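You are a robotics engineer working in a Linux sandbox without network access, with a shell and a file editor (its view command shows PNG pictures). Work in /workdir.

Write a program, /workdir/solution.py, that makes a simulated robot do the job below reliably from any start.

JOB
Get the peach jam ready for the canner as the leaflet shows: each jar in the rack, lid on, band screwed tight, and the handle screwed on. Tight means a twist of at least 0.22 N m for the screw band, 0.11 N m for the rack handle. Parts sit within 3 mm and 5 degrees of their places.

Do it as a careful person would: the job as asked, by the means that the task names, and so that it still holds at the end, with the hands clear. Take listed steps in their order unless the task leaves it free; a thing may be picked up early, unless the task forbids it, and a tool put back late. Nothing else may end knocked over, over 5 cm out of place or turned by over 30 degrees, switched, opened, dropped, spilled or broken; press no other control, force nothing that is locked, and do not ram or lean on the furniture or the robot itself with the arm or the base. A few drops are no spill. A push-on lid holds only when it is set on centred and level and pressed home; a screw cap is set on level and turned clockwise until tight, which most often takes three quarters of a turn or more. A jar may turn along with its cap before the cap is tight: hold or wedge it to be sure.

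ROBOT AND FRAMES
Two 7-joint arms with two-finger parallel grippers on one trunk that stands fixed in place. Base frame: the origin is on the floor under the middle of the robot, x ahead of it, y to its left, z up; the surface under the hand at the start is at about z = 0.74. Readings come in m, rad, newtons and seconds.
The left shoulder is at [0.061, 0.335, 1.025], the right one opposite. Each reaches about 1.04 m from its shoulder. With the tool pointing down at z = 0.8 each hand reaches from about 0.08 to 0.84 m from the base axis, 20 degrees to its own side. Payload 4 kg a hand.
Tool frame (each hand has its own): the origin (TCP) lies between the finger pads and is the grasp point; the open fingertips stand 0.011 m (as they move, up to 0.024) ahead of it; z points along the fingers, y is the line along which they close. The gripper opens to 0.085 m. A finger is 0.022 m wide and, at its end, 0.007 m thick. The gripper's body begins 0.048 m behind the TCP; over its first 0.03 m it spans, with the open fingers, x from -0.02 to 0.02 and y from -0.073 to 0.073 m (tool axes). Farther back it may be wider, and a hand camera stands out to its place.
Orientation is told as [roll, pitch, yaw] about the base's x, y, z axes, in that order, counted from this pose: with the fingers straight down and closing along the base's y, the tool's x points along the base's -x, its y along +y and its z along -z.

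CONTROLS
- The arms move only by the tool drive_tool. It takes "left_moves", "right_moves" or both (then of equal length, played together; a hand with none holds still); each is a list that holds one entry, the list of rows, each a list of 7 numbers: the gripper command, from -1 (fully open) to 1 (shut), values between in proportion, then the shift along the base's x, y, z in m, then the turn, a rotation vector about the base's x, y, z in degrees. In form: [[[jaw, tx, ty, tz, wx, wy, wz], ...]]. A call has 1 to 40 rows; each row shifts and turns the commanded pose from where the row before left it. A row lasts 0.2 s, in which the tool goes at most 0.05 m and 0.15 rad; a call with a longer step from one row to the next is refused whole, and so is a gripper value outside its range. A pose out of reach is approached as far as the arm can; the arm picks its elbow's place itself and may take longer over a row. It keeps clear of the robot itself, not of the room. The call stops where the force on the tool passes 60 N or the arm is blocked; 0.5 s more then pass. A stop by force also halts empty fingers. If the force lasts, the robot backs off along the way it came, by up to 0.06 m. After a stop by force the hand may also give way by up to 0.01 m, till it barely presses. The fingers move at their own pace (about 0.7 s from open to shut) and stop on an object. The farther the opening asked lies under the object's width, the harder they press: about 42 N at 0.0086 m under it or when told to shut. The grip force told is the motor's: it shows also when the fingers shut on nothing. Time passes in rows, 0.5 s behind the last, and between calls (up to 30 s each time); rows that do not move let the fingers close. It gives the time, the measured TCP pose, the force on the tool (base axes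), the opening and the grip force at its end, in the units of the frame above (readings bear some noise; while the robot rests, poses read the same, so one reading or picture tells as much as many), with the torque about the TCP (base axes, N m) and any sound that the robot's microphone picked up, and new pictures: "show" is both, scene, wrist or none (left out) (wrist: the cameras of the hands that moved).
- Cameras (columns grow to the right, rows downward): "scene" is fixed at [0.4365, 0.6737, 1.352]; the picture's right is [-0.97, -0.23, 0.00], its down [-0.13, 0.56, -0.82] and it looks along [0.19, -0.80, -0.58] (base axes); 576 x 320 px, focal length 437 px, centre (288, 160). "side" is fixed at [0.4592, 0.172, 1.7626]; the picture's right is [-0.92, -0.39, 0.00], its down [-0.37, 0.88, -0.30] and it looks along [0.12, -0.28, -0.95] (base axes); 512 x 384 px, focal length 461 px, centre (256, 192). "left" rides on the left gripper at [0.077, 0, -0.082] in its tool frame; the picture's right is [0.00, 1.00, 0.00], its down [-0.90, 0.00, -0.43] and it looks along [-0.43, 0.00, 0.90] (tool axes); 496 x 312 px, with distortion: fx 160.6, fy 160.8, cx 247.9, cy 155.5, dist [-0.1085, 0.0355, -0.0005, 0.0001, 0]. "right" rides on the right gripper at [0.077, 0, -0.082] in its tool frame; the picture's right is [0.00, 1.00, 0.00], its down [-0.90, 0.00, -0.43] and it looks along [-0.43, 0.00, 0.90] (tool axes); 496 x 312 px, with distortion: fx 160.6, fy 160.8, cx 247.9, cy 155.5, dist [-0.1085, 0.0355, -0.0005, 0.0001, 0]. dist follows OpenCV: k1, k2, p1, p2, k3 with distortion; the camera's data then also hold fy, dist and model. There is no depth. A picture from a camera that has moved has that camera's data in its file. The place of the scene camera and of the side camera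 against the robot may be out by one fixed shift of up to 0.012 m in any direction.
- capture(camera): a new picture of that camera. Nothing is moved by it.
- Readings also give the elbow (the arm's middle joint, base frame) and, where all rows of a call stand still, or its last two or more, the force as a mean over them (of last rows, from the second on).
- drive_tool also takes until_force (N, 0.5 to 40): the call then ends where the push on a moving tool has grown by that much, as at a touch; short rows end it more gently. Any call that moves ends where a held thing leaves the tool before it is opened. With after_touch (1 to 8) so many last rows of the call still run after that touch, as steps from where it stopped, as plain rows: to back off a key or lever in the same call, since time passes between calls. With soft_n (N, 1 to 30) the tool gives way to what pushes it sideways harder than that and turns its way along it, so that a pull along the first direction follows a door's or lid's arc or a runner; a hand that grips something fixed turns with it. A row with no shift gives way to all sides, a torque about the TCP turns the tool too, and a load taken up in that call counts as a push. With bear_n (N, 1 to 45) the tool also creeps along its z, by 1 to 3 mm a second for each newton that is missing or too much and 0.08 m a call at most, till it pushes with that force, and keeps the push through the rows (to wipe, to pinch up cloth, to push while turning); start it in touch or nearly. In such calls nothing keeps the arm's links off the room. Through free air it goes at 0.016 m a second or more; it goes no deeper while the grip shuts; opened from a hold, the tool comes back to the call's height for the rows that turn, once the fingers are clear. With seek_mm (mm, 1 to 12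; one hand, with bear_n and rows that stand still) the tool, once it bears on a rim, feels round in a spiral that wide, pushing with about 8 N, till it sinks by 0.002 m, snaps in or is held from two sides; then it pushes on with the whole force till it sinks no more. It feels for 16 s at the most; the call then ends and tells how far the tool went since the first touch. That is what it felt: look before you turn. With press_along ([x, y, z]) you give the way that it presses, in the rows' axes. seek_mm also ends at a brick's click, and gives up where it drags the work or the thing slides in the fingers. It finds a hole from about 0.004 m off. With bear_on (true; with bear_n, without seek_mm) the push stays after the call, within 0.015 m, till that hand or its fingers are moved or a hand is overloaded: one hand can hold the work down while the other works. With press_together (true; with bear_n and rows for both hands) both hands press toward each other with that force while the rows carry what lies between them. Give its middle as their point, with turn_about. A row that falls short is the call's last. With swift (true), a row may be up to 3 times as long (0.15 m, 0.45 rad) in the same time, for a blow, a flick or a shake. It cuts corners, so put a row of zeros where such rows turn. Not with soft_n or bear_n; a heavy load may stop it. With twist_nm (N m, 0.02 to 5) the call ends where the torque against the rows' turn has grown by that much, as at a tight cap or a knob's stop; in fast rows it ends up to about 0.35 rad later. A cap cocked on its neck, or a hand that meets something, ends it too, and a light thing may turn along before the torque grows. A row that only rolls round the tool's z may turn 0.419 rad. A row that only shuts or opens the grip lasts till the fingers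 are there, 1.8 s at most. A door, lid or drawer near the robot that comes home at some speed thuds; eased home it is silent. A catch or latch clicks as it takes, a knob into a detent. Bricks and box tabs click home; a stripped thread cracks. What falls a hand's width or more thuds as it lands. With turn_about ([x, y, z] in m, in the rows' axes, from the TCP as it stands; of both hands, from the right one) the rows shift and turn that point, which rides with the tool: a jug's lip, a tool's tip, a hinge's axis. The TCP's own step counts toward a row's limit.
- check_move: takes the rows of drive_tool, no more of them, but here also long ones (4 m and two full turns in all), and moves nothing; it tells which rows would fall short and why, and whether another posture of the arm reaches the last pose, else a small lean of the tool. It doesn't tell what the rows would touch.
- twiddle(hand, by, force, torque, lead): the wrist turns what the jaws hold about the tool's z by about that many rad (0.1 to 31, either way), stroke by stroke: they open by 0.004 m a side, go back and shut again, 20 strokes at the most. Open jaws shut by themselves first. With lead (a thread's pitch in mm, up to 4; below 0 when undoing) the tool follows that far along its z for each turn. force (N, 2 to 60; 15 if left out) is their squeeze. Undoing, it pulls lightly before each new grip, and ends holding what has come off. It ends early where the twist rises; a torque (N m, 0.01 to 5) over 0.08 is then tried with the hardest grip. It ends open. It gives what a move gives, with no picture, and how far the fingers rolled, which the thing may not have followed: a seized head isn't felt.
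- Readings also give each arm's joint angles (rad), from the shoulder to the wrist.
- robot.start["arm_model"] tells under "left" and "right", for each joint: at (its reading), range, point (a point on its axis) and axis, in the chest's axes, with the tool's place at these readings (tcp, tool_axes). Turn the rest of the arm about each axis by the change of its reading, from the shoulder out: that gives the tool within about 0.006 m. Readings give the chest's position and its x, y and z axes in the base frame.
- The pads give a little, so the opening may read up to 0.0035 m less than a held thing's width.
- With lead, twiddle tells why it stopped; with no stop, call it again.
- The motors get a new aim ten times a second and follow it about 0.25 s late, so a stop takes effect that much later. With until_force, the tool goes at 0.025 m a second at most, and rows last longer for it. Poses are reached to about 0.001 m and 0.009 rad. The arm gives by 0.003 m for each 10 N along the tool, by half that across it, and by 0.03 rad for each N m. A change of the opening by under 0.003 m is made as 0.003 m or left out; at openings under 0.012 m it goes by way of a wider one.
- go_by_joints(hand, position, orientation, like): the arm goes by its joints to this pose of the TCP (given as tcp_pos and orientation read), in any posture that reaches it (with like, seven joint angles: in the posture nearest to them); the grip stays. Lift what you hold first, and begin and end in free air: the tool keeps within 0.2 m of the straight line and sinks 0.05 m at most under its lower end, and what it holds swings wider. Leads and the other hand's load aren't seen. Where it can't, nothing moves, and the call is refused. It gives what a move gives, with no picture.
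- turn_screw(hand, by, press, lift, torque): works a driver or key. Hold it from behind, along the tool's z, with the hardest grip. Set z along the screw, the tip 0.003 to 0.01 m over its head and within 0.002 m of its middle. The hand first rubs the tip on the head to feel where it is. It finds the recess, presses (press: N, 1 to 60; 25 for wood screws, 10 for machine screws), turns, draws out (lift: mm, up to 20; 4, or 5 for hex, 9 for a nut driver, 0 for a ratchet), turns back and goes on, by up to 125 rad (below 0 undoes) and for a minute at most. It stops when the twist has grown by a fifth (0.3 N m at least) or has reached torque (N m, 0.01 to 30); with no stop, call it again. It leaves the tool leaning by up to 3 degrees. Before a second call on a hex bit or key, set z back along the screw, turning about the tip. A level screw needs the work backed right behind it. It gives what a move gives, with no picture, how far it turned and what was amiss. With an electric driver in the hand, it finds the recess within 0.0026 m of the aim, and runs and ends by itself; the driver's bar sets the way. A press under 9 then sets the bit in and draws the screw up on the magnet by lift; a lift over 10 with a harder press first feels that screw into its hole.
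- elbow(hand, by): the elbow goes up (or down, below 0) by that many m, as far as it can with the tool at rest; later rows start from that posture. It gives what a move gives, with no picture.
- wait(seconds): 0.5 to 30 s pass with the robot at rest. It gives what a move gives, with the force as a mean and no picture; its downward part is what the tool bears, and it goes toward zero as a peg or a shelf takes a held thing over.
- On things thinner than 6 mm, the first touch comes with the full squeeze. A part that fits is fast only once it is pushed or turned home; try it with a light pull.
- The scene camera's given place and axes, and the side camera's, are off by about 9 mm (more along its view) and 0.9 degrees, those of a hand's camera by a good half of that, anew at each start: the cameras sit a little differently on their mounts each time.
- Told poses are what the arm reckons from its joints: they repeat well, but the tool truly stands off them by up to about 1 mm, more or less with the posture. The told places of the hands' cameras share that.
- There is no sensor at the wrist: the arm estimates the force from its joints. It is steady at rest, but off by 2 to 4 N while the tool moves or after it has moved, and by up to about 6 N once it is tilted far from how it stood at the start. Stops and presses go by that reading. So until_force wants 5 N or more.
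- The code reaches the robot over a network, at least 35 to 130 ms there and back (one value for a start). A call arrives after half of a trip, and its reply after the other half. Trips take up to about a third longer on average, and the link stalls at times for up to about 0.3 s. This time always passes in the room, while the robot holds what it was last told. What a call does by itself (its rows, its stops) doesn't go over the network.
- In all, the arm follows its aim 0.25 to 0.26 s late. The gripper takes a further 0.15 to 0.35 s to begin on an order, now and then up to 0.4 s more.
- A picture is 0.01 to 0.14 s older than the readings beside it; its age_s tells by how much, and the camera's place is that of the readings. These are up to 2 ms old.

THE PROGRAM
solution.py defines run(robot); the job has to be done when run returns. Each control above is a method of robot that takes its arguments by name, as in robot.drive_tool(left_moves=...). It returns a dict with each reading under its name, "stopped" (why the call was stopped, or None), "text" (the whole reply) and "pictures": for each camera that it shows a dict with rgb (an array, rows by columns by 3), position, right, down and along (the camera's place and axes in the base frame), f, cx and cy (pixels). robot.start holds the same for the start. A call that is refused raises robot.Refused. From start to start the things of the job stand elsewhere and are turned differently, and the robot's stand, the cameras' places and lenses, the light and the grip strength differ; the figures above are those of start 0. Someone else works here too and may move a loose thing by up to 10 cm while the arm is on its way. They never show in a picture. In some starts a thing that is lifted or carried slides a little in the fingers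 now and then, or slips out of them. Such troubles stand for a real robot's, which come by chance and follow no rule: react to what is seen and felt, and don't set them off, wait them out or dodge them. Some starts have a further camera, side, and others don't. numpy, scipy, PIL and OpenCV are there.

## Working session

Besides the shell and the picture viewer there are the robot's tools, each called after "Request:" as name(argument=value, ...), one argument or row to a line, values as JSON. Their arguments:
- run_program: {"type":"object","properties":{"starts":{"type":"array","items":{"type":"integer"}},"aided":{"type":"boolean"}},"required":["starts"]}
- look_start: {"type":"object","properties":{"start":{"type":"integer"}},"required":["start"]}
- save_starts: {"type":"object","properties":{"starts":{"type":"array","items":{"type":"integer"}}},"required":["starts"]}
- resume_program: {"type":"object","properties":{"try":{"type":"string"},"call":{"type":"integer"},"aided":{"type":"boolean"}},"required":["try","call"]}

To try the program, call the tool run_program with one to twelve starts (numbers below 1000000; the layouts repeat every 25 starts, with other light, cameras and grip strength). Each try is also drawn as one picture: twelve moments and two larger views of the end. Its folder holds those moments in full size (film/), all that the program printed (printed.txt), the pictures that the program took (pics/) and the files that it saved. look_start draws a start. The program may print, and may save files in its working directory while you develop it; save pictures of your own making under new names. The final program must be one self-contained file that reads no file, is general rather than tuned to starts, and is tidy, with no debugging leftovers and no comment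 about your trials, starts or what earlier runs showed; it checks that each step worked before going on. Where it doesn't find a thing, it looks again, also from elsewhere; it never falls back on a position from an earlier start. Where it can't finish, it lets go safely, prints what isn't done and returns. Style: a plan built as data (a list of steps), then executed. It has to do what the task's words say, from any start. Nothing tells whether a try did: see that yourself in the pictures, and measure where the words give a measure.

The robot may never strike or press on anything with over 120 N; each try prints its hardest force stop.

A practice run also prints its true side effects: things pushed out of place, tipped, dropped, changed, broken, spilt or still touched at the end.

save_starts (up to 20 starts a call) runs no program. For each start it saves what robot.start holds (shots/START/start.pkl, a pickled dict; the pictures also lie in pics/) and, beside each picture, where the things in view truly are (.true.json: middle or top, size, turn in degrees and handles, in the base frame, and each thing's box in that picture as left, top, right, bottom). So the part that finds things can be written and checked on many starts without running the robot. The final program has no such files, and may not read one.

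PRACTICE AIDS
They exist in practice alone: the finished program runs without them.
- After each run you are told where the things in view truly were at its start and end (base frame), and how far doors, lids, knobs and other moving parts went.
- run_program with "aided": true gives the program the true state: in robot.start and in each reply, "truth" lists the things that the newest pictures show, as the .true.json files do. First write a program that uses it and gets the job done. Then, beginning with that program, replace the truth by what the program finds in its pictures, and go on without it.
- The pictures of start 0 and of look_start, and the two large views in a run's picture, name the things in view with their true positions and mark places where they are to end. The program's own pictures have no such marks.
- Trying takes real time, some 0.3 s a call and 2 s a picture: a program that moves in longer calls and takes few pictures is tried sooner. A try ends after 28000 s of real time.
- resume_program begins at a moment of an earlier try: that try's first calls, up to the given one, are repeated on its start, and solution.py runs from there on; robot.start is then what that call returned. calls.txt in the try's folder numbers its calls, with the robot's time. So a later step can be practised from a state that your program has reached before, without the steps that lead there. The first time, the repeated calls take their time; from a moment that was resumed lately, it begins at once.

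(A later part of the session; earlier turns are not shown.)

```bash
cd /workdir; cat src/20_arm.py src/40_bench.py
```

```text
# ---------------------------------------------------------------------------
# The arms
# ---------------------------------------------------------------------------

ROWS_PER_CALL = 40
ROW_SHIFT = 0.04
ROW_TURN = 7.5
MIDDLE_YAW = 160.0
PRESS_DOWN = dict(bear_n=8.0, press_along=[0.0, 0.0, -1.0])
UPPER_ARM = 0.42
FOREARM = 0.314
ARM_LENGTH = 0.722


def between(start, goal, shift=ROW_SHIFT, turn=ROW_TURN):
    """Evenly spaced poses that lead from start to goal."""
    way, swing = goal.point - start.point, goal.angles - start.angles
    count = int(np.ceil(max(np.linalg.norm(way) / shift, np.linalg.norm(swing) / turn, 1.0)))
    return [Pose(start.point + way * k / count, *(start.angles + swing * k / count).tolist())
            for k in range(1, count + 1)]


def path_through(corners):
    return [pose for start, goal in zip(corners, corners[1:]) for pose in between(start, goal)]


class Link:
    """The robot's controls, with the newest of each reading."""

    def __init__(self, robot):
        self.robot = robot
        self.readings = dict(robot.start)

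    def call(self, control, **arguments):
        try:
            reply = getattr(self.robot, control)(**arguments)
        except self.robot.Refused as refusal:
            raise Trouble(f"{control} was refused: {refusal}") from refusal
        self.readings.update(reply)
        return reply


class Arm:
    def __init__(self, link, side):
        self.link, self.side = link, side
        self.sign = 1.0 if side == "left" else -1.0
        self.shoulder = np.array([0.061, 0.335 * self.sign, 1.025])
        self.home = Pose(np.array([0.47, 0.48 * self.sign, 0.96]), 170.0 * self.sign)
        self.yaws = [self.sign * yaw for yaw in range(-20, 331, 10)]
        self.winding = self.home.yaw
        self.opening = MAX_OPENING
        self.mount = np.zeros(6)
        self.cast = 0.0
        self.load = None
        self.load_width = 0.0
        self.taken_at = None

    def read(self, name):
        return np.array(self.link.readings[f"{self.side}_{name}"], dtype=float)

    @property
    def pose(self):
        axes = Rotation.from_euler("xyz", self.read("orientation")).as_matrix() @ FINGERS_DOWN
        return Pose.from_axes(self.read("tcp_pos"), axes, self.winding)

    @property
    def width(self):
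        return float(self.read("width"))

    def holds(self, width):
        """Whether something of this width keeps the fingers apart."""
        resisted = float(self.read("finger_force")) > 5.0 or self.width > self.opening + 0.002
        return resisted and abs(self.width - width) < 0.0035

    def check_load(self):
        if self.load and not self.holds(self.load_width):
            raise Trouble(f"the {self.load.kind.name} has slipped from the {self.side} hand")

    def points(self):
        """Points on the hand and on what it holds, in the tool's frame."""
        if self.load:
            return np.vstack([hand_points(self.load_width), self.load.points()])
        return hand_points(round(self.opening, 3))

    def twist_about(self, centre):
        """The torque on the tool about the vertical through centre."""
        return float(self.read("torque")[2] + np.cross(self.pose.point - centre, self.read("wrist_force"))[2])

    def winding_for(self, yaw):
        """The same yaw, wound so that it lies in the middle of the wrist's range."""
        return self.sign * MIDDLE_YAW + wrapped(yaw - self.sign * MIDDLE_YAW)

    def pose_with(self, point, x, z):
        """The pose with these axes, wound so that it lies in the middle of the wrist's range."""
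        return Pose.from_axes(point, np.column_stack([x, np.cross(z, x), z]), self.sign * MIDDLE_YAW)

    def overreach(self, pose):
        """How far the pose must be drawn level toward the shoulder (below 0: pushed away) to suit the arm."""
        wrist = pose.backed(WRIST_BEHIND).point - self.shoulder
        farthest = np.sqrt(max(ARM_LENGTH ** 2 - wrist[2] ** 2, 0.0))
        nearest = np.sqrt(max(UPPER_ARM ** 2 - (UPPER_ARM - wrist[2]) ** 2, 0.28 ** 2))
        out = np.hypot(wrist[0], wrist[1])
        return float(out - np.clip(out, nearest, farthest))

    def wrist_angle(self, pose):
        """About where the last joint stands at this pose, with the elbow up."""
        return 180.0 - self.sign * (pose.yaw - bearing(pose.backed(WRIST_BEHIND).point - self.shoulder))

    def wrist_bend(self, pose):
        """About the angle between the forearm and the tool at this pose, with the elbow up."""
        wrist = pose.backed(WRIST_BEHIND).point - self.shoulder
        span, out = np.linalg.norm(wrist), unit(wrist)
        along = (UPPER_ARM ** 2 - FOREARM ** 2 + span ** 2) / (2.0 * span)
        elbow = out * along + unit(UP - out * out[2]) * np.sqrt(max(UPPER_ARM ** 2 - along ** 2, 0.0))
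        return angle_between(wrist - elbow, pose.axes[:, 2])

    def reaches(self, *poses):
        return all(self.overreach(pose) == 0.0 and abs(self.wrist_angle(pose)) < 160.0
                   and self.wrist_bend(pose) < 105.0 for pose in poses)

    def within_reach(self, pose):
        return pose.shifted(-self.overreach(pose) * heading(bearing(pose.backed(WRIST_BEHIND).point - self.shoulder)))

    def call(self, control, about_yaw, **arguments):
        """Use a control that leaves the tool within half a turn of this yaw."""
        reply = self.link.call(control, **arguments)
        self.winding = about_yaw
        self.winding = self.pose.yaw
        return reply

    def drive(self, poses, **options):
        """Play the rows that lead from each of the poses to the next. Tells why they were stopped, if they were."""
        jaw = float(np.clip(1.0 - 2.0 * self.opening / MAX_OPENING, -1.0, 1.0))
        rows = [[jaw, *(b.point - a.point).tolist(),
                 *Rotation.from_matrix(b.axes @ a.axes.T).as_rotvec(degrees=True).tolist()]
                for a, b in zip(poses, poses[1:])]
        yaws = [pose.yaw for pose in poses]
        options[f"{self.side}_moves"] = [rows]
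        return self.call("drive_tool", (min(yaws) + max(yaws)) / 2, **options)["stopped"]

    def follow(self, poses, **options):
        """Lead the tool through the poses. Tells why it was stopped, if it was."""
        for first in range(0, len(poses), ROWS_PER_CALL):
            stopped = self.drive([self.pose, *poses[first:first + ROWS_PER_CALL]], **options)
            if stopped:
                return stopped
        return None

    def go(self, *goals):
        """Move through free air, by way of the goals."""
        stopped = self.follow(path_through([self.pose, *goals]))
        self.check_load()
        if stopped:
            raise Trouble(f"the {self.side} hand was stopped: {stopped}")

    def is_at(self, goal, shift, turn):
        pose = self.pose
        return np.linalg.norm(pose.point - goal.point) < shift and np.abs(pose.angles - goal.angles).max() < turn

    def go_exactly(self, goal):
        """Move through free air, and correct what is left between the tool and the goal."""
        for allowance in (1.0, 1.0, 1.0, 2.0, 3.0):
            if self.is_at(goal, 0.0005 * allowance, 0.4 * allowance):
                return
            self.go(goal)
        if not self.is_at(goal, 0.003, 2.0):
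            raise Trouble(f"the {self.side} hand does not get to its pose")

    def grip(self, opening):
        self.opening = opening
        self.drive([self.pose] * 2)

    def release(self):
        self.load = None
        self.grip(self.load_width + FINGER_ROOM)

    def feel(self, goal, beyond=0.0, force=6.0, pace=0.003):
        """Move slowly to the goal, or on beyond it, up to a touch. Tells how far short of it the tool ends."""
        way = unit(goal.point - self.pose.point)
        for _ in range(2):
            touched = self.follow(between(self.pose, goal.shifted(way * beyond), shift=pace), until_force=force)
            short = float((goal.point - self.pose.point) @ way)
            if not touched or short < 0.002:
                break
        return short

    def press(self, **options):
        """Bear down on what the tool touches."""
        self.drive([self.pose] * 7, **PRESS_DOWN, **options)


# ---------------------------------------------------------------------------
# Moving about and looking
# ---------------------------------------------------------------------------

TRAVEL_ROOM = 0.012
LOOK_HEIGHT = 0.065
STRAIGHT_DOWN = -25.5
HOME_JOINTS = [-0.35, 0.4, 0.0, 1.65, 0.0, 1.1, 0.5]
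RACK_SPOTS = ((0.62, 0.08), (0.7, 0.16), (0.52, 0.04))
SURVEY_SPOTS = ((0.52, 0.28), (0.72, 0.24), (0.62, 0.42), (0.48, 0.1), (0.8, 0.36), (0.66, 0.08), (0.48, 0.46))
CALIBRATION_VIEWS = ((180.0, -25.0, 0.17, 0.0), (125.0, -12.0, 0.2, 0.06), (150.0, -40.0, 0.22, -0.07),
                     (235.0, -15.0, 0.15, -0.03), (200.0, -35.0, 0.24, 0.1))


def looking_at(target, yaw, tilt, distance, aside=0.0):
    """The pose from which the hand's camera sees a target, so far to the right of its picture's middle."""
    return Pose.putting(CAMERA_PLACE + CAMERA_AXES @ [aside, -0.02, distance], target, yaw, tilt)


class Bench:
    """The two arms at the table, and what they know of it."""

    def __init__(self, robot):
        self.link = Link(robot)
        self.left, self.right = Arm(self.link, "left"), Arm(self.link, "right")
        self.scene = Scene()
        self.surveyed = False
        self.slot_in_work = None
        self.variation = 0.0    # how far the hand is turned from its usual way, so that a new attempt differs

    def other(self, arm):
        return self.right if arm is self.left else self.left

    def arms_for(self, place):
        """Both arms, the nearer one first."""
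        return sorted((self.left, self.right), key=lambda arm: apart(arm.shoulder, place))

    def arms_at_hand(self):
        """Both arms, first the one that is out over the table."""
        return sorted((self.left, self.right), key=lambda arm: -apart(arm.pose.point, arm.home.point))

    def route(self, arm, goal):
        """The corners of a way to the goal: up, across and down, as low as the things allow."""
        other = self.other(arm)
        solids = self.scene.solids() + self.scene.floors() + hand_solids(other.pose, other.width)
        start, points = arm.pose, arm.points()
        for height in np.arange(max(start.point[2], goal.point[2]), 1.2, 0.015):
            level = [start.raised_to(height), *between(start.raised_to(height), goal.raised_to(height))]
            level = [arm.within_reach(pose) for pose in level]
            if all(room_around(pose.to_base(points), solids, TRAVEL_ROOM) >= TRAVEL_ROOM for pose in level):
                return [*level, goal]
        raise Trouble(f"the {arm.side} hand has no free way")

    def travel(self, arm, goal):
        arm.go(*self.route(arm, goal))
        if not arm.is_at(goal, 0.004, 2.5):
            arm.go_exactly(goal)

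    def rest(self, arm):
        """Take the hand off to its own side, and the arm back to its usual posture."""
        if np.linalg.norm(arm.pose.point - arm.home.point) > 0.02:
            arm.go(*self.route(arm, arm.home))
        if np.abs(arm.read("joint angles") - HOME_JOINTS).max() > 0.9:
            self.unfold(arm)

    def unfold(self, arm):
        """Take the hand off to its own side, with the elbow up and the wrist unwound."""
        high = arm.home.raised(0.1)
        arm.go(arm.within_reach(arm.pose.raised_to(high.point[2])))
        arm.call("go_by_joints", high.yaw, hand=arm.side, position=high.point.tolist(),
                 orientation=[0.0, 0.0, float(np.radians(high.yaw))], like=HOME_JOINTS)
        arm.go(arm.home)

    def use(self, arm):
        self.rest(self.other(arm))
        return arm

    def look(self, arm):
        picture = self.link.call("capture", camera=arm.side)["pictures"][arm.side]
        return View(picture, arm.pose, arm.width, arm.mount, arm.cast)

    def look_from(self, arm, pose):
        """A picture from this pose, or from the nearest one over it that is free and in reach."""
        solids = self.scene.solids() + self.scene.floors()
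        pose = arm.within_reach(pose)
        while room_around(pose.to_base(arm.points()), solids, TRAVEL_ROOM) < TRAVEL_ROOM:
            pose = arm.within_reach(pose.raised(0.01))
        self.travel(arm, pose)
        return self.look(arm)

    def views_over(self, arm, target, distance):
        """Pictures from straight over a target, with the hand turned differently for each."""
        self.use(arm).opening = MAX_OPENING
        for yaw in (180.0, 135.0, 225.0):
            yield self.look_from(arm, looking_at(target, yaw * arm.sign, STRAIGHT_DOWN, distance))

    def overview(self, arm, spot):
        """A picture from high over a spot on the arm's own side."""
        arm.opening = MAX_OPENING
        place = np.array([spot[0], spot[1] * arm.sign, TABLE])
        tilt = float(np.interp(spot[0], [0.5, 0.72], [-8.0, STRAIGHT_DOWN]))
        return self.look_from(self.use(arm), looking_at(place, 180.0 * arm.sign + self.variation / 4.0, tilt, 0.32))

    def best_pose(self, arm, poses, opening, solids, near_yaw, least=0.003):
        """Of the poses that the arm reaches, the one with most room and least turning; or None."""
        best, best_score = None, -np.inf
        for pose in poses:
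            if arm.reaches(pose, pose.raised(LOOK_HEIGHT)) and clearance(pose, opening, self.scene.floors()) > 0.0005:
                room = min(clearance(pose.raised(up), opening, solids, 0.008) for up in (0.0, 0.02, 0.045))
                score = room * 1000.0 - abs(pose.yaw - near_yaw) / 50.0
                if room >= least and score > best_score:
                    best, best_score = pose, score
        return best

    def see_rack(self, view):
        rack = track_rack(view, self.scene.rack)
        if rack is None:
            raise Trouble("the rack is not where it was")
        self.scene.move_rack(rack)

    def find_rack(self):
        known = self.scene.rack
        for spot, arm in product(RACK_SPOTS, (self.left, self.right)):
            view = self.overview(arm, spot)
            rack = track_rack(view, known) if known else find_rack(view, view.middle(RACK_FLOOR), 0.25)
            if rack:
                return self.scene.move_rack(rack)
        raise Trouble("the rack is not to be seen")

    def calibrate(self, arm):
        """Learn how the hand's camera sits on its mount, from pictures of the rack's holes."""
        self.use(arm).opening = MAX_OPENING
        views = [self.look_from(arm, looking_at(self.scene.rack.centre, yaw * arm.sign, tilt, distance, aside))
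                 for yaw, tilt, distance, aside in CALIBRATION_VIEWS]
        arm.mount, rack = fit_mount(views, self.scene.rack)
        arm.cast += colour_cast(views, rack)
        self.scene.move_rack(rack)

    def find_board(self, views):
        """Find the board with the help of one more view, from straight above its likeliest place. Tells all views."""
        def likeliest(sightings):
            return max((entry for entry in sightings if self.scene.is_open_table(entry[0].centre, margin=0.08)),
                       key=lambda entry: entry[1], default=(None, 0.0))

        board, plainness = likeliest(map(see_board, views))
        if board:
            arm = self.arms_for(board.centre)[0]
            views = [*views, self.overview(arm, (board.centre[0] - 0.02, board.centre[1] * arm.sign))]
            board, plainness = likeliest([(board, plainness), see_board(views[-1])])
        if plainness > 0.74:
            self.scene.board = board
        return views

    def survey(self):
        """Look the table over from above, and from more places for as long as parts are missing."""
        scene, arms, self.surveyed = self.scene, self.arms_at_hand(), True
        views = [self.overview(arm, spot) for arm in arms for spot in SURVEY_SPOTS[:2]]
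        scene.leaflet = scene.leaflet or find_leaflet(views, scene.rack)
        views = self.find_board(views)
        sightings = [sighting for view in views for sighting in see_loose(view, scene, view.middle(TABLE), 0.32)]
        for spot in SURVEY_SPOTS[2:]:
            take_stock(sightings, scene, least=0.7)
            if not any(scene.missing(kind) for kind in (JAR, LID, BAND, HANDLE)):
                return
            for arm in self.arms_at_hand():
                views.append(self.overview(arm, spot))
                sightings += see_loose(views[-1], scene, views[-1].middle(TABLE), 0.32)
        take_stock(sightings + see_toppled_jars(views, scene), scene, least=0.58)

    def note_neighbours(self, view, part):
        """Bring the places of the parts round this one up to date, and take note of any that are new here."""
        scene = self.scene
        for seen, plainness in see_loose(view, scene, part.foot, 0.11):
            known = scene.loose_near(seen)
            if plainness > 0.72 and not known:
                scene.strays.append(seen)
            elif plainness > 0.72 and known != [part] and len(known) == 1 and known[0].kind is seen.kind:
                known[0].foot, known[0].axis = seen.foot, seen.axis
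```

```bash
cd /workdir; cat src/50_steps.py src/52_bands.py
```

```text
# ---------------------------------------------------------------------------
# Bringing jars, lids and bands to their places
# ---------------------------------------------------------------------------

LAYERS = (JAR, LID, BAND)
TILTS = (0.0, -9.0, -17.0, -24.0, -30.0, -36.0)
EASY_REACH = 0.63
RACK_PULL = 0.036
LIFT = 0.035
WELL_SET = {JAR: 0.0045, LID: 0.0035, BAND: 0.007}
SIDE_SLIP = {JAR: 0.0007, LID: 0.0015, BAND: 0.003}    # how far a held part is likely to slide sideways
AIMS = ((0.0, 0.0), (0.0, 0.0), (0.0, 0.001), (0.0, -0.001), (-0.001, 0.0), (0.001, 0.0))


def corner_drop(tilt):
    """How far a fingertip's lower corner hangs under its middle."""
    return FINGER_HALF_WIDTH * np.sin(np.radians(abs(tilt)))


def grasp_of(part, yaw, tilt, floor=TABLE):
    """The pose in which the fingers take an upright part by its sides."""
    tips = max(part.foot[2] + part.kind.grip_height, floor + 0.0015 + corner_drop(tilt))
    return Pose.putting([0.0, 0.0, tips_ahead(part.kind.width)], at_height(part.foot, tips), yaw, tilt)


class Stacking(Bench):

    def pick_pose(self, arm, part, tilt, least):
        """The best pose with this tilt in which the fingers stand round an upright part; or None."""
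        scene = self.scene
        poses = [grasp_of(part, yaw, tilt, scene.floor_at(part.foot)) for yaw in arm.yaws]
        under = [stack[-1] for stack in scene.stacks if stack and apart(stack[-1].foot, part.foot) < 0.015]
        near_yaw = 180.0 * arm.sign + self.variation if self.variation else arm.pose.yaw
        return self.best_pose(arm, poses, part.kind.opening, scene.solids(but=[part, *under]), near_yaw, least)

    def seat_of(self, kind, slot):
        stack = self.scene.stacks[slot]
        return at_height(stack[-1].foot if stack else self.scene.rack.ring(slot), kind.seat)

    def place_pose(self, arm, held, slot, near_yaw, least, spare):
        """The best pose that sets a held part in its place, in reach even if it tips by spare degrees; or None."""
        poses = [held.upright_at(self.seat_of(held.kind, slot), yaw) for yaw in arm.yaws]
        poses = [pose for pose in poses if arm.reaches(pose.tipped(spare).raised(LOOK_HEIGHT))]
        solids = self.scene.solids(but=self.scene.stacks[slot])
        return self.best_pose(arm, poses, held.kind.opening, solids, near_yaw, least)

    def plan_fetch(self, parts, slot):
        """An arm, one of the parts and a grasp of it, with which the part can also be set in its place."""
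        for (least, spare), part in product(((0.004, 3.0), (0.0015, 2.0), (0.0015, 0.0)), parts):
            for arm, tilt in product(self.arms_for(part.foot), TILTS):
                pose = self.pick_pose(arm, part, tilt, least)
                if pose and self.place_pose(arm, part.in_tool(pose), slot, pose.yaw, least, spare):
                    return arm, part, pose
        raise Trouble(f"no hand can bring a {parts[0].kind.name} to its place")

    @staticmethod
    def reach_round(arm, part, start, pose):
        """Bring the open fingers round a part, from start to pose."""
        arm.go_exactly(start)
        if arm.feel(pose, pace=0.004) > 0.003:
            raise Trouble(f"the fingers met something on their way round the {part.kind.name}")

    @staticmethod
    def close_on(arm, kind, width=None, firmly=False):
        width = width or kind.width
        arm.grip(0.0 if firmly else width - kind.squeeze)
        if not arm.holds(width):
            raise Trouble(f"the fingers did not close on the {kind.name}")

    def take_hold(self, arm, part, width):
        """Shut the fingers on a part, which centres it between them."""
        self.close_on(arm, part.kind, width)
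        arm.taken_at, arm.load, arm.load_width = arm.pose, part.in_tool(arm.pose), width
        if abs(arm.load.axis[1]) < 0.5:
            arm.load.foot[1] = arm.load.axis[1] = 0.0

    def take(self, arm, part, width):
        self.take_hold(arm, part, width)
        self.scene.loose.remove(part)
        arm.go(arm.pose.raised(LIFT))

    def draw_rack(self):
        """Draw a far rack a little nearer by its stud, so that both hands get round it."""
        scene = self.scene
        pull = np.array([-min(scene.rack.centre[0] - EASY_REACH, RACK_PULL), 0.0, 0.0])
        loose = np.vstack([part.points() for part in scene.loose] + [UP])
        while pull[0] < 0.0 and Rack(scene.rack.centre + pull, 0.0).disc().gap(loose) < 0.004:
            pull[0] += 0.005
        if pull[0] > -0.008:
            return
        stud = Part(STUD, at_height(scene.rack.centre, STUD.seat))
        grasps = ((arm, self.pick_pose(arm, stud, tilt, 0.002)) for arm in self.arms_for(stud.foot) for tilt in TILTS)
        arm, pose = next(((arm, pose) for arm, pose in grasps if pose), (None, None))
        if arm is None:
            raise Trouble("no hand gets at the rack's stud")
        self.use(arm).opening = MAX_OPENING
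        self.see_rack(self.look_from(arm, pose.raised(LOOK_HEIGHT)))
        pose = pose.shifted(at_height(scene.rack.centre - stud.foot, 0.0))
        arm.opening = STUD.opening
        self.reach_round(arm, stud, pose.raised(0.02), pose)
        self.close_on(arm, STUD)
        arm.follow(between(arm.pose, pose.shifted(pull), shift=0.008))
        arm.grip(STUD.opening)
        scene.move_rack(Rack(scene.rack.centre + pull, scene.rack.yaw))
        arm.go(arm.pose.raised(LOOK_HEIGHT))
        arm.grip(MAX_OPENING)
        self.see_rack(self.look(arm))

    def see_part(self, arm, part, pose):
        """Measure a loose part from this pose over it, or else from another side."""
        self.use(arm).opening = part.kind.opening
        for turn in (0.0, np.copysign(50.0, arm.sign * MIDDLE_YAW - pose.yaw)):
            view = self.look_from(arm, pose.turned(float(turn), part.foot))
            seen = measure(view, part, within=0.012)
            if seen:
                part.foot = seen.foot
                return self.note_neighbours(view, part)
        raise Trouble(f"the {part.kind.name} is not where it was")

    def pick(self, kind, slot):
        """Take up a part of this kind. Tells which arm has it."""
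        parts = [part for part in self.scene.parts(kind) if part not in self.scene.toppled()]
        parts.sort(key=lambda part: (self.scene.is_open_table(part.foot), part.foot[0]))
        if not parts:
            raise Trouble(f"no upright {kind.name} is to be seen")
        arm, part, pose = self.plan_fetch(parts, slot)
        for _ in range(3):
            looker, expected = arm, part.foot
            self.see_part(arm, part, pose.raised(LOOK_HEIGHT))
            arm, part, pose = self.plan_fetch([part], slot)
            if arm is looker and apart(expected, part.foot) < 0.005:
                break
        self.use(arm).opening = kind.opening
        over = pose.raised(part.top[2] + 0.012 - part.foot[2] - max(kind.grip_height, 0.0))
        if abs(pose.yaw - arm.pose.yaw) > 15.0 or apart(pose.point, arm.pose.point) > 0.01:
            self.travel(arm, over)
        self.reach_round(arm, part, over, pose)
        seen = measure_freely(self.look(arm), part, leeway=0.005)
        if seen is None or apart(seen.foot, part.foot) > 0.006:
            raise Trouble(f"the {kind.name} is not between the fingers")
        part.foot = at_height(seen.foot, part.foot[2])
        self.take(arm, part, kind.width)
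        return arm

    def see_seat(self, arm, slot, pose):
        """Look past the held part at what it is to stand on."""
        stack = self.scene.stacks[slot]
        for aside, turn in ((0.065, 0.0), (0.08, 25.0), (0.08, -25.0)):
            lookout = pose.shifted(aside * heading(pose.yaw)).raised(JAR_TOP + 0.025 - arm.load.kind.seat)
            view = self.look_from(arm, lookout.turned(turn, self.seat_of(JAR, slot)))
            view.hide([arm.load.in_base(view.pose)])
            rack = track_rack(view, self.scene.rack)
            if rack:
                self.scene.move_rack(rack)
            under = measure(view, stack[-1], within=0.006) if stack else None
            if under:
                for part in stack:
                    part.foot = at_height(under.foot, part.foot[2])
            if under or rack and not stack:
                return
        raise Trouble(f"the {stack[-1].kind.name if stack else 'rack'} is not where it was")

    def line_up(self, arm, seat, yaw, gap):
        """Hold the load level over its seat and look whether it has slid. Tells the pose that seats it."""
        pose = arm.load.upright_at(seat, yaw)
        for _ in range(3):
            arm.go_exactly(pose.raised(gap))
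            seen = measure_freely(self.look(arm), arm.load.in_base(arm.pose), SIDE_SLIP[arm.load.kind])
            arm.load = seen.in_tool(arm.pose) if seen else arm.load
            before, pose = pose, arm.load.upright_at(seat, yaw)
            if np.linalg.norm(pose.point - before.point) < 0.0015 and np.abs(pose.angles - before.angles).max() < 3.0:
                break
        arm.go_exactly(pose.raised(gap - 0.003))
        return pose

    def lower(self, arm, seat, pose):
        """Bring the load down onto its seat. Tells whether it sits there."""
        kind = arm.load.kind
        short = arm.feel(pose, beyond=0.005, force=5.0, pace=0.003)
        if kind is BAND:
            arm.press()
            short = arm.pose.point[2] - pose.point[2]
        arm.check_load()
        if kind is JAR:
            return short < (RING_TOP - RACK_FLOOR) / 2
        seen = measure_freely(self.look(arm), Part(kind, seat), leeway=0.003)
        if -0.002 < short < 0.0015:
            return seen is None or seen.lean < 6.0
        return seen is not None and seen.lean < 6.0 and np.linalg.norm(seen.foot - seat) < 0.0018

    def seat_load(self, arm, seat, yaw, gap):
        """Lower the load from a gap over its seat, aiming a little differently each time, till it sits."""
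        aims = (seat + spin(yaw) @ [*aim, 0.0] for aim in AIMS)
        return any(self.lower(arm, seat, self.line_up(arm, aim, yaw, gap)) for aim in aims)

    def set_down(self, arm, slot):
        kind, stack = arm.load.kind, self.scene.stacks[slot]
        pose = (self.place_pose(arm, arm.load, slot, arm.pose.yaw, least=0.0035, spare=5.0)
                or self.place_pose(arm, arm.load, slot, arm.pose.yaw, least=0.0005, spare=0.0))
        if pose is None:
            raise Trouble(f"there is no room to set the {kind.name} down")
        self.see_seat(arm, slot, pose)
        seat, gap = self.seat_of(kind, slot), (stack[-1].top[2] if stack else RING_TOP) + 0.01 - kind.seat
        self.travel(arm, arm.load.upright_at(seat, pose.yaw).raised(gap + 0.004))
        if not self.seat_load(arm, seat, pose.yaw, gap) and kind is JAR:
            raise Trouble("the jar does not go down into its ring")
        arm.release()
        views = [self.look(arm)]
        arm.go(arm.pose.raised(LOOK_HEIGHT))
        views.append(self.look(arm))
        seen = next(filter(None, (measure(view, Part(kind, seat), within=WELL_SET[kind]) for view in views)), None)
        if seen is None:
            raise Trouble(f"the {kind.name} does not sit in its place")
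        stack.append(seen)

    def review(self, slot):
        """Look what stands in a place of the rack after a mishap there: a part may have come off or dropped in."""
        scene, stack = self.scene, self.scene.stacks[slot]
        arm = self.use(self.arms_for(scene.rack.ring(slot))[0])
        arm.opening = MAX_OPENING
        views = [self.look_from(arm, looking_at(self.seat_of(LID, slot), yaw * arm.sign, STRAIGHT_DOWN, 0.17))
                 for yaw in (190.0, 130.0)]
        likely = stack + [Part(kind, self.seat_of(kind, slot)) for kind in LAYERS[len(stack):len(stack) + 1]]
        sightings = [(view, measure(view, part, within=0.02)) for view, part in product(views, likely)]
        sightings = [(view, seen) for view, seen in sightings if seen]
        scene.loose = [part for part in scene.loose if apart(part.foot, scene.rack.ring(slot)) > 0.025]
        if not sightings:
            del stack[1:]
            return
        uppermost = max(sightings, key=lambda sighting: fit_upright(*sighting)[1])[1]
        in_place = apart(uppermost.foot, self.seat_of(uppermost.kind, slot)) < WELL_SET[uppermost.kind]
        del stack[LAYERS.index(uppermost.kind):]
        (stack if in_place else scene.loose).append(uppermost)

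    def fill(self, slot, kind):
        """Build the stack in this place of the rack up to a part of this kind."""
        stack, self.slot_in_work = self.scene.stacks[slot], slot
        while len(stack) <= LAYERS.index(kind):
            self.set_down(self.pick(LAYERS[len(stack)], slot), slot)


# ---------------------------------------------------------------------------
# Screwing the bands on
# ---------------------------------------------------------------------------

BAND_TRAVEL = 0.007
RUN_DOWN_TURN = 660.0
BAND_TWISTS = (0.4, 0.4, 0.36, 0.33, 0.3, 0.3)    # N m to be felt, stroke by stroke
LOOSE_TWIST = 0.12
HOLD_HEIGHT = RACK_FLOOR + 0.0415
ARM_GIVE = 1.72    # degrees for each N m


def band_grasp(band, yaw, tilt):
    return grasp_of(band, yaw, tilt).raised(corner_drop(tilt))


def lowered(band, depth):
    """The band after it has gone so far down its thread."""
    return Part(BAND, at_height(band.foot, BAND.seat - depth))


class Banding(Stacking):

    def plan_strokes(self, slot):
        """The arm, tilt and first and last yaw of a long stroke that turns this band."""
        stack = self.scene.stacks[slot]
        band, solids = lowered(stack[-1], BAND_TRAVEL), self.scene.solids(but=stack)
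        options = []
        for arm, tilt in product(self.arms_at_hand(), TILTS[:4]):
            run = []
            for yaw in sorted(arm.yaws, reverse=True):
                pose = band_grasp(band, yaw, tilt)
                free = arm.reaches(pose.raised(0.03)) and clearance(pose, BAND.opening, solids) > 0.004
                run = [*run, yaw][-23:] if free else []
                if len(run) > 3:
                    merit = len(run) + tilt / 6.0 - abs(abs(np.mean(run)) - 170.0) / 100.0
                    options.append((merit, arm, tilt, run[0], run[-1]))
        if not options:
            raise Trouble("no hand can turn the band")
        return max(options, key=lambda option: option[0])[1:]

    def see_band(self, arm, band, pose):
        """Measure where a band sits on its jar, and whether it has gone down its thread."""
        view = self.look_from(arm, pose.raised(0.03))
        fits = [fit_upright(view, measure(view, guess, within=0.008) or guess)
                for guess in (lowered(band, 0.0), lowered(band, BAND_TRAVEL))]
        seen, fit = max(fits, key=lambda entry: entry[1] - 20.0 * apart(entry[0].foot, band.foot))
        if not is_there(view, seen, fit):
            raise Trouble("the band is not to be seen on its jar")
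        band.foot = seen.foot

    def reach_band(self, arm, band, yaw, tilt, look_yaw):
        """Measure a band on its jar and bring the open fingers round it."""
        self.use(arm).opening = BAND.opening
        self.see_band(arm, band, band_grasp(band, look_yaw, tilt))
        pose = band_grasp(band, yaw, tilt)
        self.travel(arm, pose.raised(0.025))
        self.reach_round(arm, band, pose.raised(0.02), pose)

    def run_down(self, slot):
        """Turn the band down its thread, pressing on it so that the jar stays still."""
        self.fill(slot, BAND)
        band = self.scene.stacks[slot][-1]
        arm, tilt, first, last = self.plan_strokes(slot)
        self.reach_band(arm, band, first, tilt, (first + last) / 2)
        strokes = int(np.ceil(RUN_DOWN_TURN / (first - last)))
        turns = np.linspace(0.0, -RUN_DOWN_TURN / strokes, int(RUN_DOWN_TURN / strokes / ROW_TURN) + 2).tolist()
        for stroke in range(1, strokes + 1):
            sweep = [band_grasp(band, first + turn, tilt) for turn in turns]
            if stroke > 1:
                arm.go(*reversed(sweep))
                arm.go_exactly(sweep[0])
            self.close_on(arm, BAND)
            stopped = arm.drive(sweep[:1] * 4 + sweep, **PRESS_DOWN)
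            arm.grip(BAND.opening)
            if stopped:
                raise Trouble(f"turning the band was stopped: {stopped}")
            depth = min(1.2 * stroke / strokes, 1.0) * BAND_TRAVEL
            band.foot = lowered(band, max(depth, BAND.seat - band.foot[2])).foot
        arm.go(arm.pose.raised(0.03))
        self.see_band(arm, band, band_grasp(band, first + turns[-1], tilt))
        if band.foot[2] > BAND.seat - BAND_TRAVEL / 2:
            self.reseat(slot)
            raise Trouble("the band has not gone down its thread")
        self.slot_in_work = None

    def reseat(self, slot):
        """Lift a band that seems to have missed its thread, and set it on anew.

        It is lifted so little that the jar stays in its ring, should it come along.
        """
        _, lid, band = self.scene.stacks[slot]
        arm, tilt, first, last = self.plan_strokes(slot)
        yaw = (first + last) / 2
        self.reach_band(arm, band, yaw, tilt, yaw)
        self.take_hold(arm, band, BAND.width)
        depth = BAND.seat - band.foot[2]
        band.foot = at_height((band if depth > BAND_TRAVEL / 2 else lid).foot, BAND.seat)
        self.seat_load(arm, band.foot, yaw, 0.016 - depth)
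        arm.release()
        arm.go(arm.pose.raised(0.03))

    def plan_tightening(self, slot):
        """An arm and its pose to hold the jar from the side, and the other arm's pose to turn the band."""
        stack = self.scene.stacks[slot]
        band = stack[-1]
        solids = self.scene.solids(but=stack) + self.scene.floors()
        holds = []
        for holder, side, tilt in product((self.left, self.right), range(42, 139, 6), (44.0, 48.0, 52.0, 56.0)):
            place = at_height(band.foot, HOLD_HEIGHT) + 0.001 * heading(side * holder.sign)
            corner = [-FINGER_HALF_WIDTH, 0.0, tips_ahead(JAR.width)]
            hold = Pose.putting(corner, place, (side + 180.0) * holder.sign, tilt)
            if holder.reaches(hold, hold.backed(0.05)):
                holds.append((clearance(hold, 0.066, solids, 0.008), holder, hold))
        most, best = 0.001, None
        for hold_room, holder, hold in sorted(holds, key=lambda entry: -entry[0]):
            if hold_room <= most:
                break
            turner, around = self.other(holder), solids + hand_solids(hold, JAR.width)
            for aside, tilt in product((0.0, -10.0, 10.0, -20.0, 20.0), (30.0, 36.0, 24.0, 42.0)):
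                yaw = turner.winding_for(hold.yaw + 180.0 + aside)
                ends = [band_grasp(band, yaw + end, tilt) for end in (8.0, -8.0)]
                if turner.reaches(*ends, ends[0].backed(0.05)):
                    room = min(clearance(end, 0.066, around, hold_room) for end in ends)
                    if room > most:
                        most, best = room, (holder, hold, ends[0])
        if best is None:
            raise Trouble("the two hands have no room round the jar")
        return best

    def confirm_band(self, band):
        """Measure a band anew, in case the rack has been moved."""
        arm = self.arms_for(band.foot)[0]
        for view in self.views_over(arm, band.top, 0.17):
            seen = measure(view, band, within=0.008)
            if seen:
                band.foot = seen.foot
                return self.rest(arm)
        raise Trouble("the band is not where it was")

    def tighten(self, slot):
        """One hand holds the jar and feels the twist, while the other one turns the band."""
        if len(self.scene.stacks[slot]) < len(LAYERS):
            self.run_down(slot)
        jar, _, band = self.scene.stacks[slot]
        self.confirm_band(band)
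        holder, hold, grasp = self.plan_tightening(slot)
        turner = self.other(holder)
        holder.opening = turner.opening = 0.066
        self.travel(self.use(holder), hold.backed(0.05))
        self.reach_round(holder, jar, hold.backed(0.035), hold)
        self.close_on(holder, JAR, firmly=True)
        self.travel(turner, grasp.backed(0.05))
        self.reach_round(turner, band, grasp.backed(0.022), grasp)
        for needed in BAND_TWISTS:
            felt = self.twist(turner, holder, band.foot, needed)
            turner.grip(0.066)
            if not LOOSE_TWIST < felt < needed:
                break
            turner.go_exactly(grasp)
        turner.go(turner.pose.backed(0.05))
        holder.grip(0.066)
        holder.go(holder.pose.backed(0.05))
        self.rest(turner)
        self.rest(holder)
        if felt <= LOOSE_TWIST:
            self.reseat(slot)
            self.run_down(slot)
        if felt < needed:
            raise Trouble("the band is not tight yet")

    def twist(self, turner, holder, centre, needed):
        """One short stroke, step by step up to the needed twist. Tells the most that was felt twice running."""
        def strain():
            return (holder.twist_about(centre) + holder.pose.yaw / ARM_GIVE) / 2

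        turner.drive([turner.pose] * 4)
        slack, felt, pose = strain(), [0.0], turner.pose
        self.close_on(turner, BAND, firmly=True)
        while len(felt) <= 8 and min(felt[-2:]) < needed:
            before, pose = pose, pose.turned(-2.0, centre)
            turner.drive([before, pose, pose, pose])
            felt.append(slack - strain())
        return max(map(min, felt, felt[1:]))
```

```bash
cd /workdir; cat src/54_handle.py src/60_run.py
```

```text
# ---------------------------------------------------------------------------
# Screwing the handle on
# ---------------------------------------------------------------------------

LYING_RISE = 3.3
HANDLE_TWIST = 0.2    # N m
LEAST_ROLL = 14.0     # rad
TIPPINGS = (0.0, 5.0, -5.0, 0.0, 10.0, -10.0)
SOCKET_DEPTHS = (0.0062, 0.0105)    # between these it has taken the stud; a socket beside the stud sinks farther
KNOB_GRIP = HANDLE.seat + HANDLE.height + 0.006


class Job(Righting):

    def mounting_pose(self, arm, held):
        """The best pose that stands the held handle on the rack's stud; or None."""
        poses = [held.upright_at(at_height(self.scene.rack.centre, HANDLE.seat), yaw) for yaw in arm.yaws]
        poses = [pose for pose in poses if arm.reaches(pose.backed(0.06), pose.raised(0.09))]
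        return self.best_pose(arm, poses, HANDLE.opening, self.scene.solids(), arm.sign * 30.0)

    def grasp_to_mount(self, handle, but=()):
        """A grasp with which the handle can be stood on the stud; or None."""
        for arm, way in product(self.arms_for(handle.foot), ways_across(handle)):
            grasp = Grasp.of(arm, handle, way)
            if self.is_free(grasp, [handle, *but]) and self.mounting_pose(arm, handle.in_tool(grasp.pose)):
                return grasp
        return None

    def grasp_to_move(self, handle):
        """A grasp with which the handle can be laid down elsewhere, by the knob's faces only if need be; or None."""
        handy, others = self.places_to_lay([handle])
        comings = list(product(ways_across(handle), self.arms_for(handle.foot), (1.0, -1.0)))
        slants = sorted(range(-40, 41, 10), key=abs)
        firm = [Grasp.of(arm, handle, way, slant, flip, height)
                for heights in ((0.062, 0.048, 0.076, 0.034), (KNOB_MIDDLE + 0.001,))
                for (way, arm, flip), slant, height in product(comings, slants, heights)]
        weak = [Grasp.of_faces(arm, handle, way, flip) for way, arm, flip in comings if handle.lean > 20.0]
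        wishes = ((0.005, handy[:3]), (0.005, handy), (0.005, others), (0.002, handy + others))
        for grasps, (room, places) in product((firm, weak), wishes):
            for grasp in grasps:
                if (self.is_free(grasp, [handle], room) and grasp.fits(handle)
                        and self.first_to_lay(grasp.arm, handle.in_tool(grasp.pose), grasp.width, places, [handle])):
                    return grasp
        return None

    def places_to_lay(self, but=()):
        """Where the handle would lie free on the board: the places where it is then easy to take, and the others."""
        scene, handy, others = self.scene, [], []
        spots = [scene.board.cell(*cell) for cell in ((-0.5, -1.0), (0.0, -0.8), (0.9, 0.2))] if scene.board else []
        for direction, spot in product((180.0, 200.0, 160.0, 225.0, 135.0, 260.0, 100.0, 0.0, 315.0, 45.0), spots):
            axis = unit(heading(direction) + UP * np.tan(np.radians(LYING_RISE)))
            laid = Part(HANDLE, at_height(spot - axis * HANDLE.grip_height, BOARD_FLOOR + 0.01), axis)
            if room_around(laid.points(), scene.solids(but), 0.006) >= 0.006:
                grasp = self.grasp_to_mount(laid, but)
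                (handy if grasp and grasp.arm is self.arms_for(spot)[0] else others).append(laid)
        return handy, others

    def first_to_lay(self, arm, held, width, places, but=()):
        """The first of the places in which this arm can lay the held handle; or None."""
        free = (laid for laid in places if self.is_free(Grasp(arm, laying_pose(arm, held, laid), width), but))
        return next(free, None)

    def see_handle(self):
        """The loose handle, measured from close by."""
        if not self.scene.parts(HANDLE):
            raise Trouble("the handle is not to be seen")
        handle = self.scene.parts(HANDLE)[0]
        middle = handle.top if handle.lean < 20.0 else handle.along(HANDLE.grip_height)
        for view in self.views_over(self.arms_for(handle.foot)[0], middle, 0.18):
            seen = locate_handle(view, handle, self.scene)
            if seen:
                handle.foot, handle.axis = seen.foot, seen.axis
                return handle
        raise Trouble("the handle is not where it was")

    def lay_handle_down(self, arm):
        laid = self.first_to_lay(arm, arm.load, arm.load_width, chain(*self.places_to_lay()))
        if laid is None:
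            raise Trouble("there is no room to lay the handle down")
        self.lay_down(arm, laid, laying_pose(arm, arm.load, laid))

    def ready_handle(self):
        """See that the handle lies well away from the rack and the right way round. Tells it and how to take it."""
        for _ in range(4):
            handle = self.see_handle()
            in_the_way = min(apart(end, self.scene.rack.centre) for end in (handle.foot, handle.top)) < 0.19
            final = self.grasp_to_mount(handle)
            first = self.grasp_to_move(handle) if in_the_way or final is None else None
            if first is None and final is None:
                raise Trouble("no hand gets at the handle")
            if first is None:
                return handle, final
            self.take_with(first, handle)
            self.lay_handle_down(first.arm)
        raise Trouble("the handle does not lie as it should")

    def mount_handle(self):
        """Stand the handle on the rack's stud, allowing for its having tipped in the fingers."""
        scene = self.scene
        self.look_over_rack(self.arms_at_hand()[0])
        handle, grasp = self.ready_handle()
        arm = grasp.arm
        self.take_with(grasp, handle)
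        for tipping in TIPPINGS:
            held = nudged(arm.load, HANDLE.grip_height, 0.0, [0.0, tipping, 0.0])
            pose = self.mounting_pose(arm, held)
            if pose is None:
                continue
            pose = pose.raised(STUD_TOP - HANDLE.seat)
            self.travel(arm, pose.raised(0.08))
            if self.feel_for_stud(arm, pose):
                arm.release()
                scene.mounted.append(Part(HANDLE, at_height(scene.rack.centre, HANDLE.seat)))
                arm.go(arm.pose.backed(0.06))
                return self.rest(arm)
            arm.follow(between(arm.pose, arm.pose.raised(0.02), shift=0.005))
        raise Trouble("the handle does not go onto the stud")

    @staticmethod
    def feel_for_stud(arm, pose):
        """Rest the socket's rim on the stud, then feel for the hole. Tells whether it has sunk as far as it should."""
        aside = pose.shifted(0.0065 * pose.axes[:, 1])
        arm.go_exactly(aside.raised(0.015))
        arm.feel(aside, beyond=0.008, force=5.0, pace=0.002)
        arm.press()
        on_rim = arm.pose.point[2]
        arm.go(aside.raised_to(on_rim).raised(0.005))
        arm.go_exactly(pose.raised_to(on_rim).raised(0.004))
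        arm.feel(pose.raised(on_rim - pose.point[2]), beyond=0.007, force=5.0, pace=0.002)
        arm.press()
        if on_rim - arm.pose.point[2] < SOCKET_DEPTHS[0]:
            arm.press(seek_mm=5.0)
        arm.check_load()
        return SOCKET_DEPTHS[0] < on_rim - arm.pose.point[2] < SOCKET_DEPTHS[1]

    def look_over_rack(self, arm):
        """Measure the rack from above. Tells the picture in which it was seen."""
        for view in self.views_over(arm, self.scene.rack.centre, 0.27):
            rack = track_rack(view, self.scene.rack)
            if rack:
                self.scene.move_rack(rack)
                return view
        raise Trouble("the rack is not where it was")

    def screw_handle(self):
        scene = self.scene
        if not scene.mounted:
            self.mount_handle()
        arm = self.arms_for(scene.rack.centre)[0]
        if measure(self.look_over_rack(arm), scene.mounted[0], within=0.012) is None:
            scene.mounted.clear()
            raise Trouble("the handle does not stand on the stud")
        arm.opening = 0.052
        pose = Pose(at_height(scene.rack.centre, KNOB_GRIP), arm.sign * MIDDLE_YAW)
        self.travel(arm, pose.raised(0.035))
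        self.reach_round(arm, scene.mounted[0], pose.raised(0.025), pose)
        tight = self.turn_knob(arm)
        arm.go(arm.pose.raised(0.04))
        if not tight:
            raise Trouble("the handle does not get tight")

    def turn_knob(self, arm):
        """Tells whether the twist has risen at the end of the thread, or twice running."""
        rolled, stops = 0.0, 0
        for _ in range(6):
            reply = arm.call("twiddle", arm.pose.yaw, hand=arm.side, by=2.0 if stops else 8.0, force=15.0,
                             torque=HANDLE_TWIST, lead=1.0)
            rolled += float(reply["fingers rolled"])
            stops = stops + 1 if "torque asked" in (reply["stopped"] or "") else 0
            if stops >= (1 if rolled > LEAST_ROLL else 2):
                return True
        return False

    def put_back(self, arm):
        """Set a held part down where it came from, or the handle where it is easy to take."""
        if arm.load.kind is HANDLE:
            return self.lay_handle_down(arm)
        self.travel(arm, arm.taken_at.raised(0.02))
        arm.feel(arm.taken_at, beyond=0.004, force=5.0, pace=0.002)
        self.scene.loose.append(arm.load.in_base(arm.pose))
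        arm.load = None

    def let_go(self):
        """Set down what is held, open the fingers and draw the hands back, the upper one first."""
        for arm in sorted((self.left, self.right), key=lambda arm: -arm.pose.point[2]):
            if arm.load and arm.holds(arm.load_width):
                arm.go(arm.pose.raised(0.02))
                self.put_back(arm)
            arm.load = None
            arm.grip(min(max(arm.opening, arm.width + 0.01), MAX_OPENING))
            if arm.pose.point[2] < 0.9:
                arm.follow(between(arm.pose, arm.within_reach(arm.pose.backed(0.06)), shift=0.015))

    def recover(self):
        self.let_go()
        for arm in self.arms_at_hand():
            self.rest(arm)
        if self.scene.rack:
            self.find_rack()
        if self.slot_in_work is not None:
            self.review(self.slot_in_work)
        if self.surveyed:
            self.survey()

    def finish(self):
        self.let_go()
        for arm in self.arms_at_hand():
            self.rest(arm)


# ---------------------------------------------------------------------------
# The plan
# ---------------------------------------------------------------------------

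VARIATIONS = (0.0, 0.0, 60.0, -60.0, 110.0, -110.0, 30.0, -30.0)    # one for each attempt at a step
SLOTS = (0, 3, 1, 2)
SLOT_NAMES = ("far left", "near left", "near right", "far right")


@dataclass
class Step:
    text: str
    action: object
    arguments: tuple = ()


def make_plan(job):
    arms = (job.left, job.right)
    plan = [Step(f"take the {arm.side} hand aside", job.unfold, (arm,)) for arm in arms]
    plan += [Step("find the rack", job.find_rack)]
    plan += [Step(f"check the {arm.side} hand's camera", job.calibrate, (arm,)) for arm in arms]
    plan += [Step("find the parts", job.survey), Step("draw the rack within reach", job.draw_rack)]
    plan += [Step(f"set the {SLOT_NAMES[slot]} jar in the rack", job.place_jar, (slot,)) for slot in SLOTS]
    plan += [Step(f"set the {SLOT_NAMES[slot]} lid on its jar", job.fill, (slot, LID)) for slot in SLOTS]
    for slot in SLOTS:
        plan += [Step(f"set the {SLOT_NAMES[slot]} band on its jar", job.fill, (slot, BAND)),
                 Step(f"screw the {SLOT_NAMES[slot]} band down", job.run_down, (slot,))]
    plan += [Step("lay the handle ready", job.ready_handle)]
    plan += [Step(f"tighten the {SLOT_NAMES[slot]} band", job.tighten, (slot,)) for slot in (3, 2, 1, 0)]
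    return plan + [Step("screw the handle on", job.screw_handle)]


def carry_out(job, step):
    """Do a step; where it goes wrong, look the table over anew and try again. Tells whether it is done."""
    for attempt, variation in enumerate(VARIATIONS):
        job.variation = variation
        try:
            if attempt:
                job.recover()
            step.action(*step.arguments)
            return True
        except (Trouble, ValueError) as trouble:
            print(f"Trouble in '{step.text}': {trouble}.")
    return False


def run(robot):
    job = Job(robot)
    plan = make_plan(job)
    while plan and carry_out(job, plan[0]):
        plan.pop(0)
    try:
        job.finish()
    except Trouble as trouble:
        print(f"The hands are not back at the sides: {trouble}.")
    print("Not done: " + "; ".join(step.text for step in plan) + "." if plan else "The jars are ready for the canner.")
```

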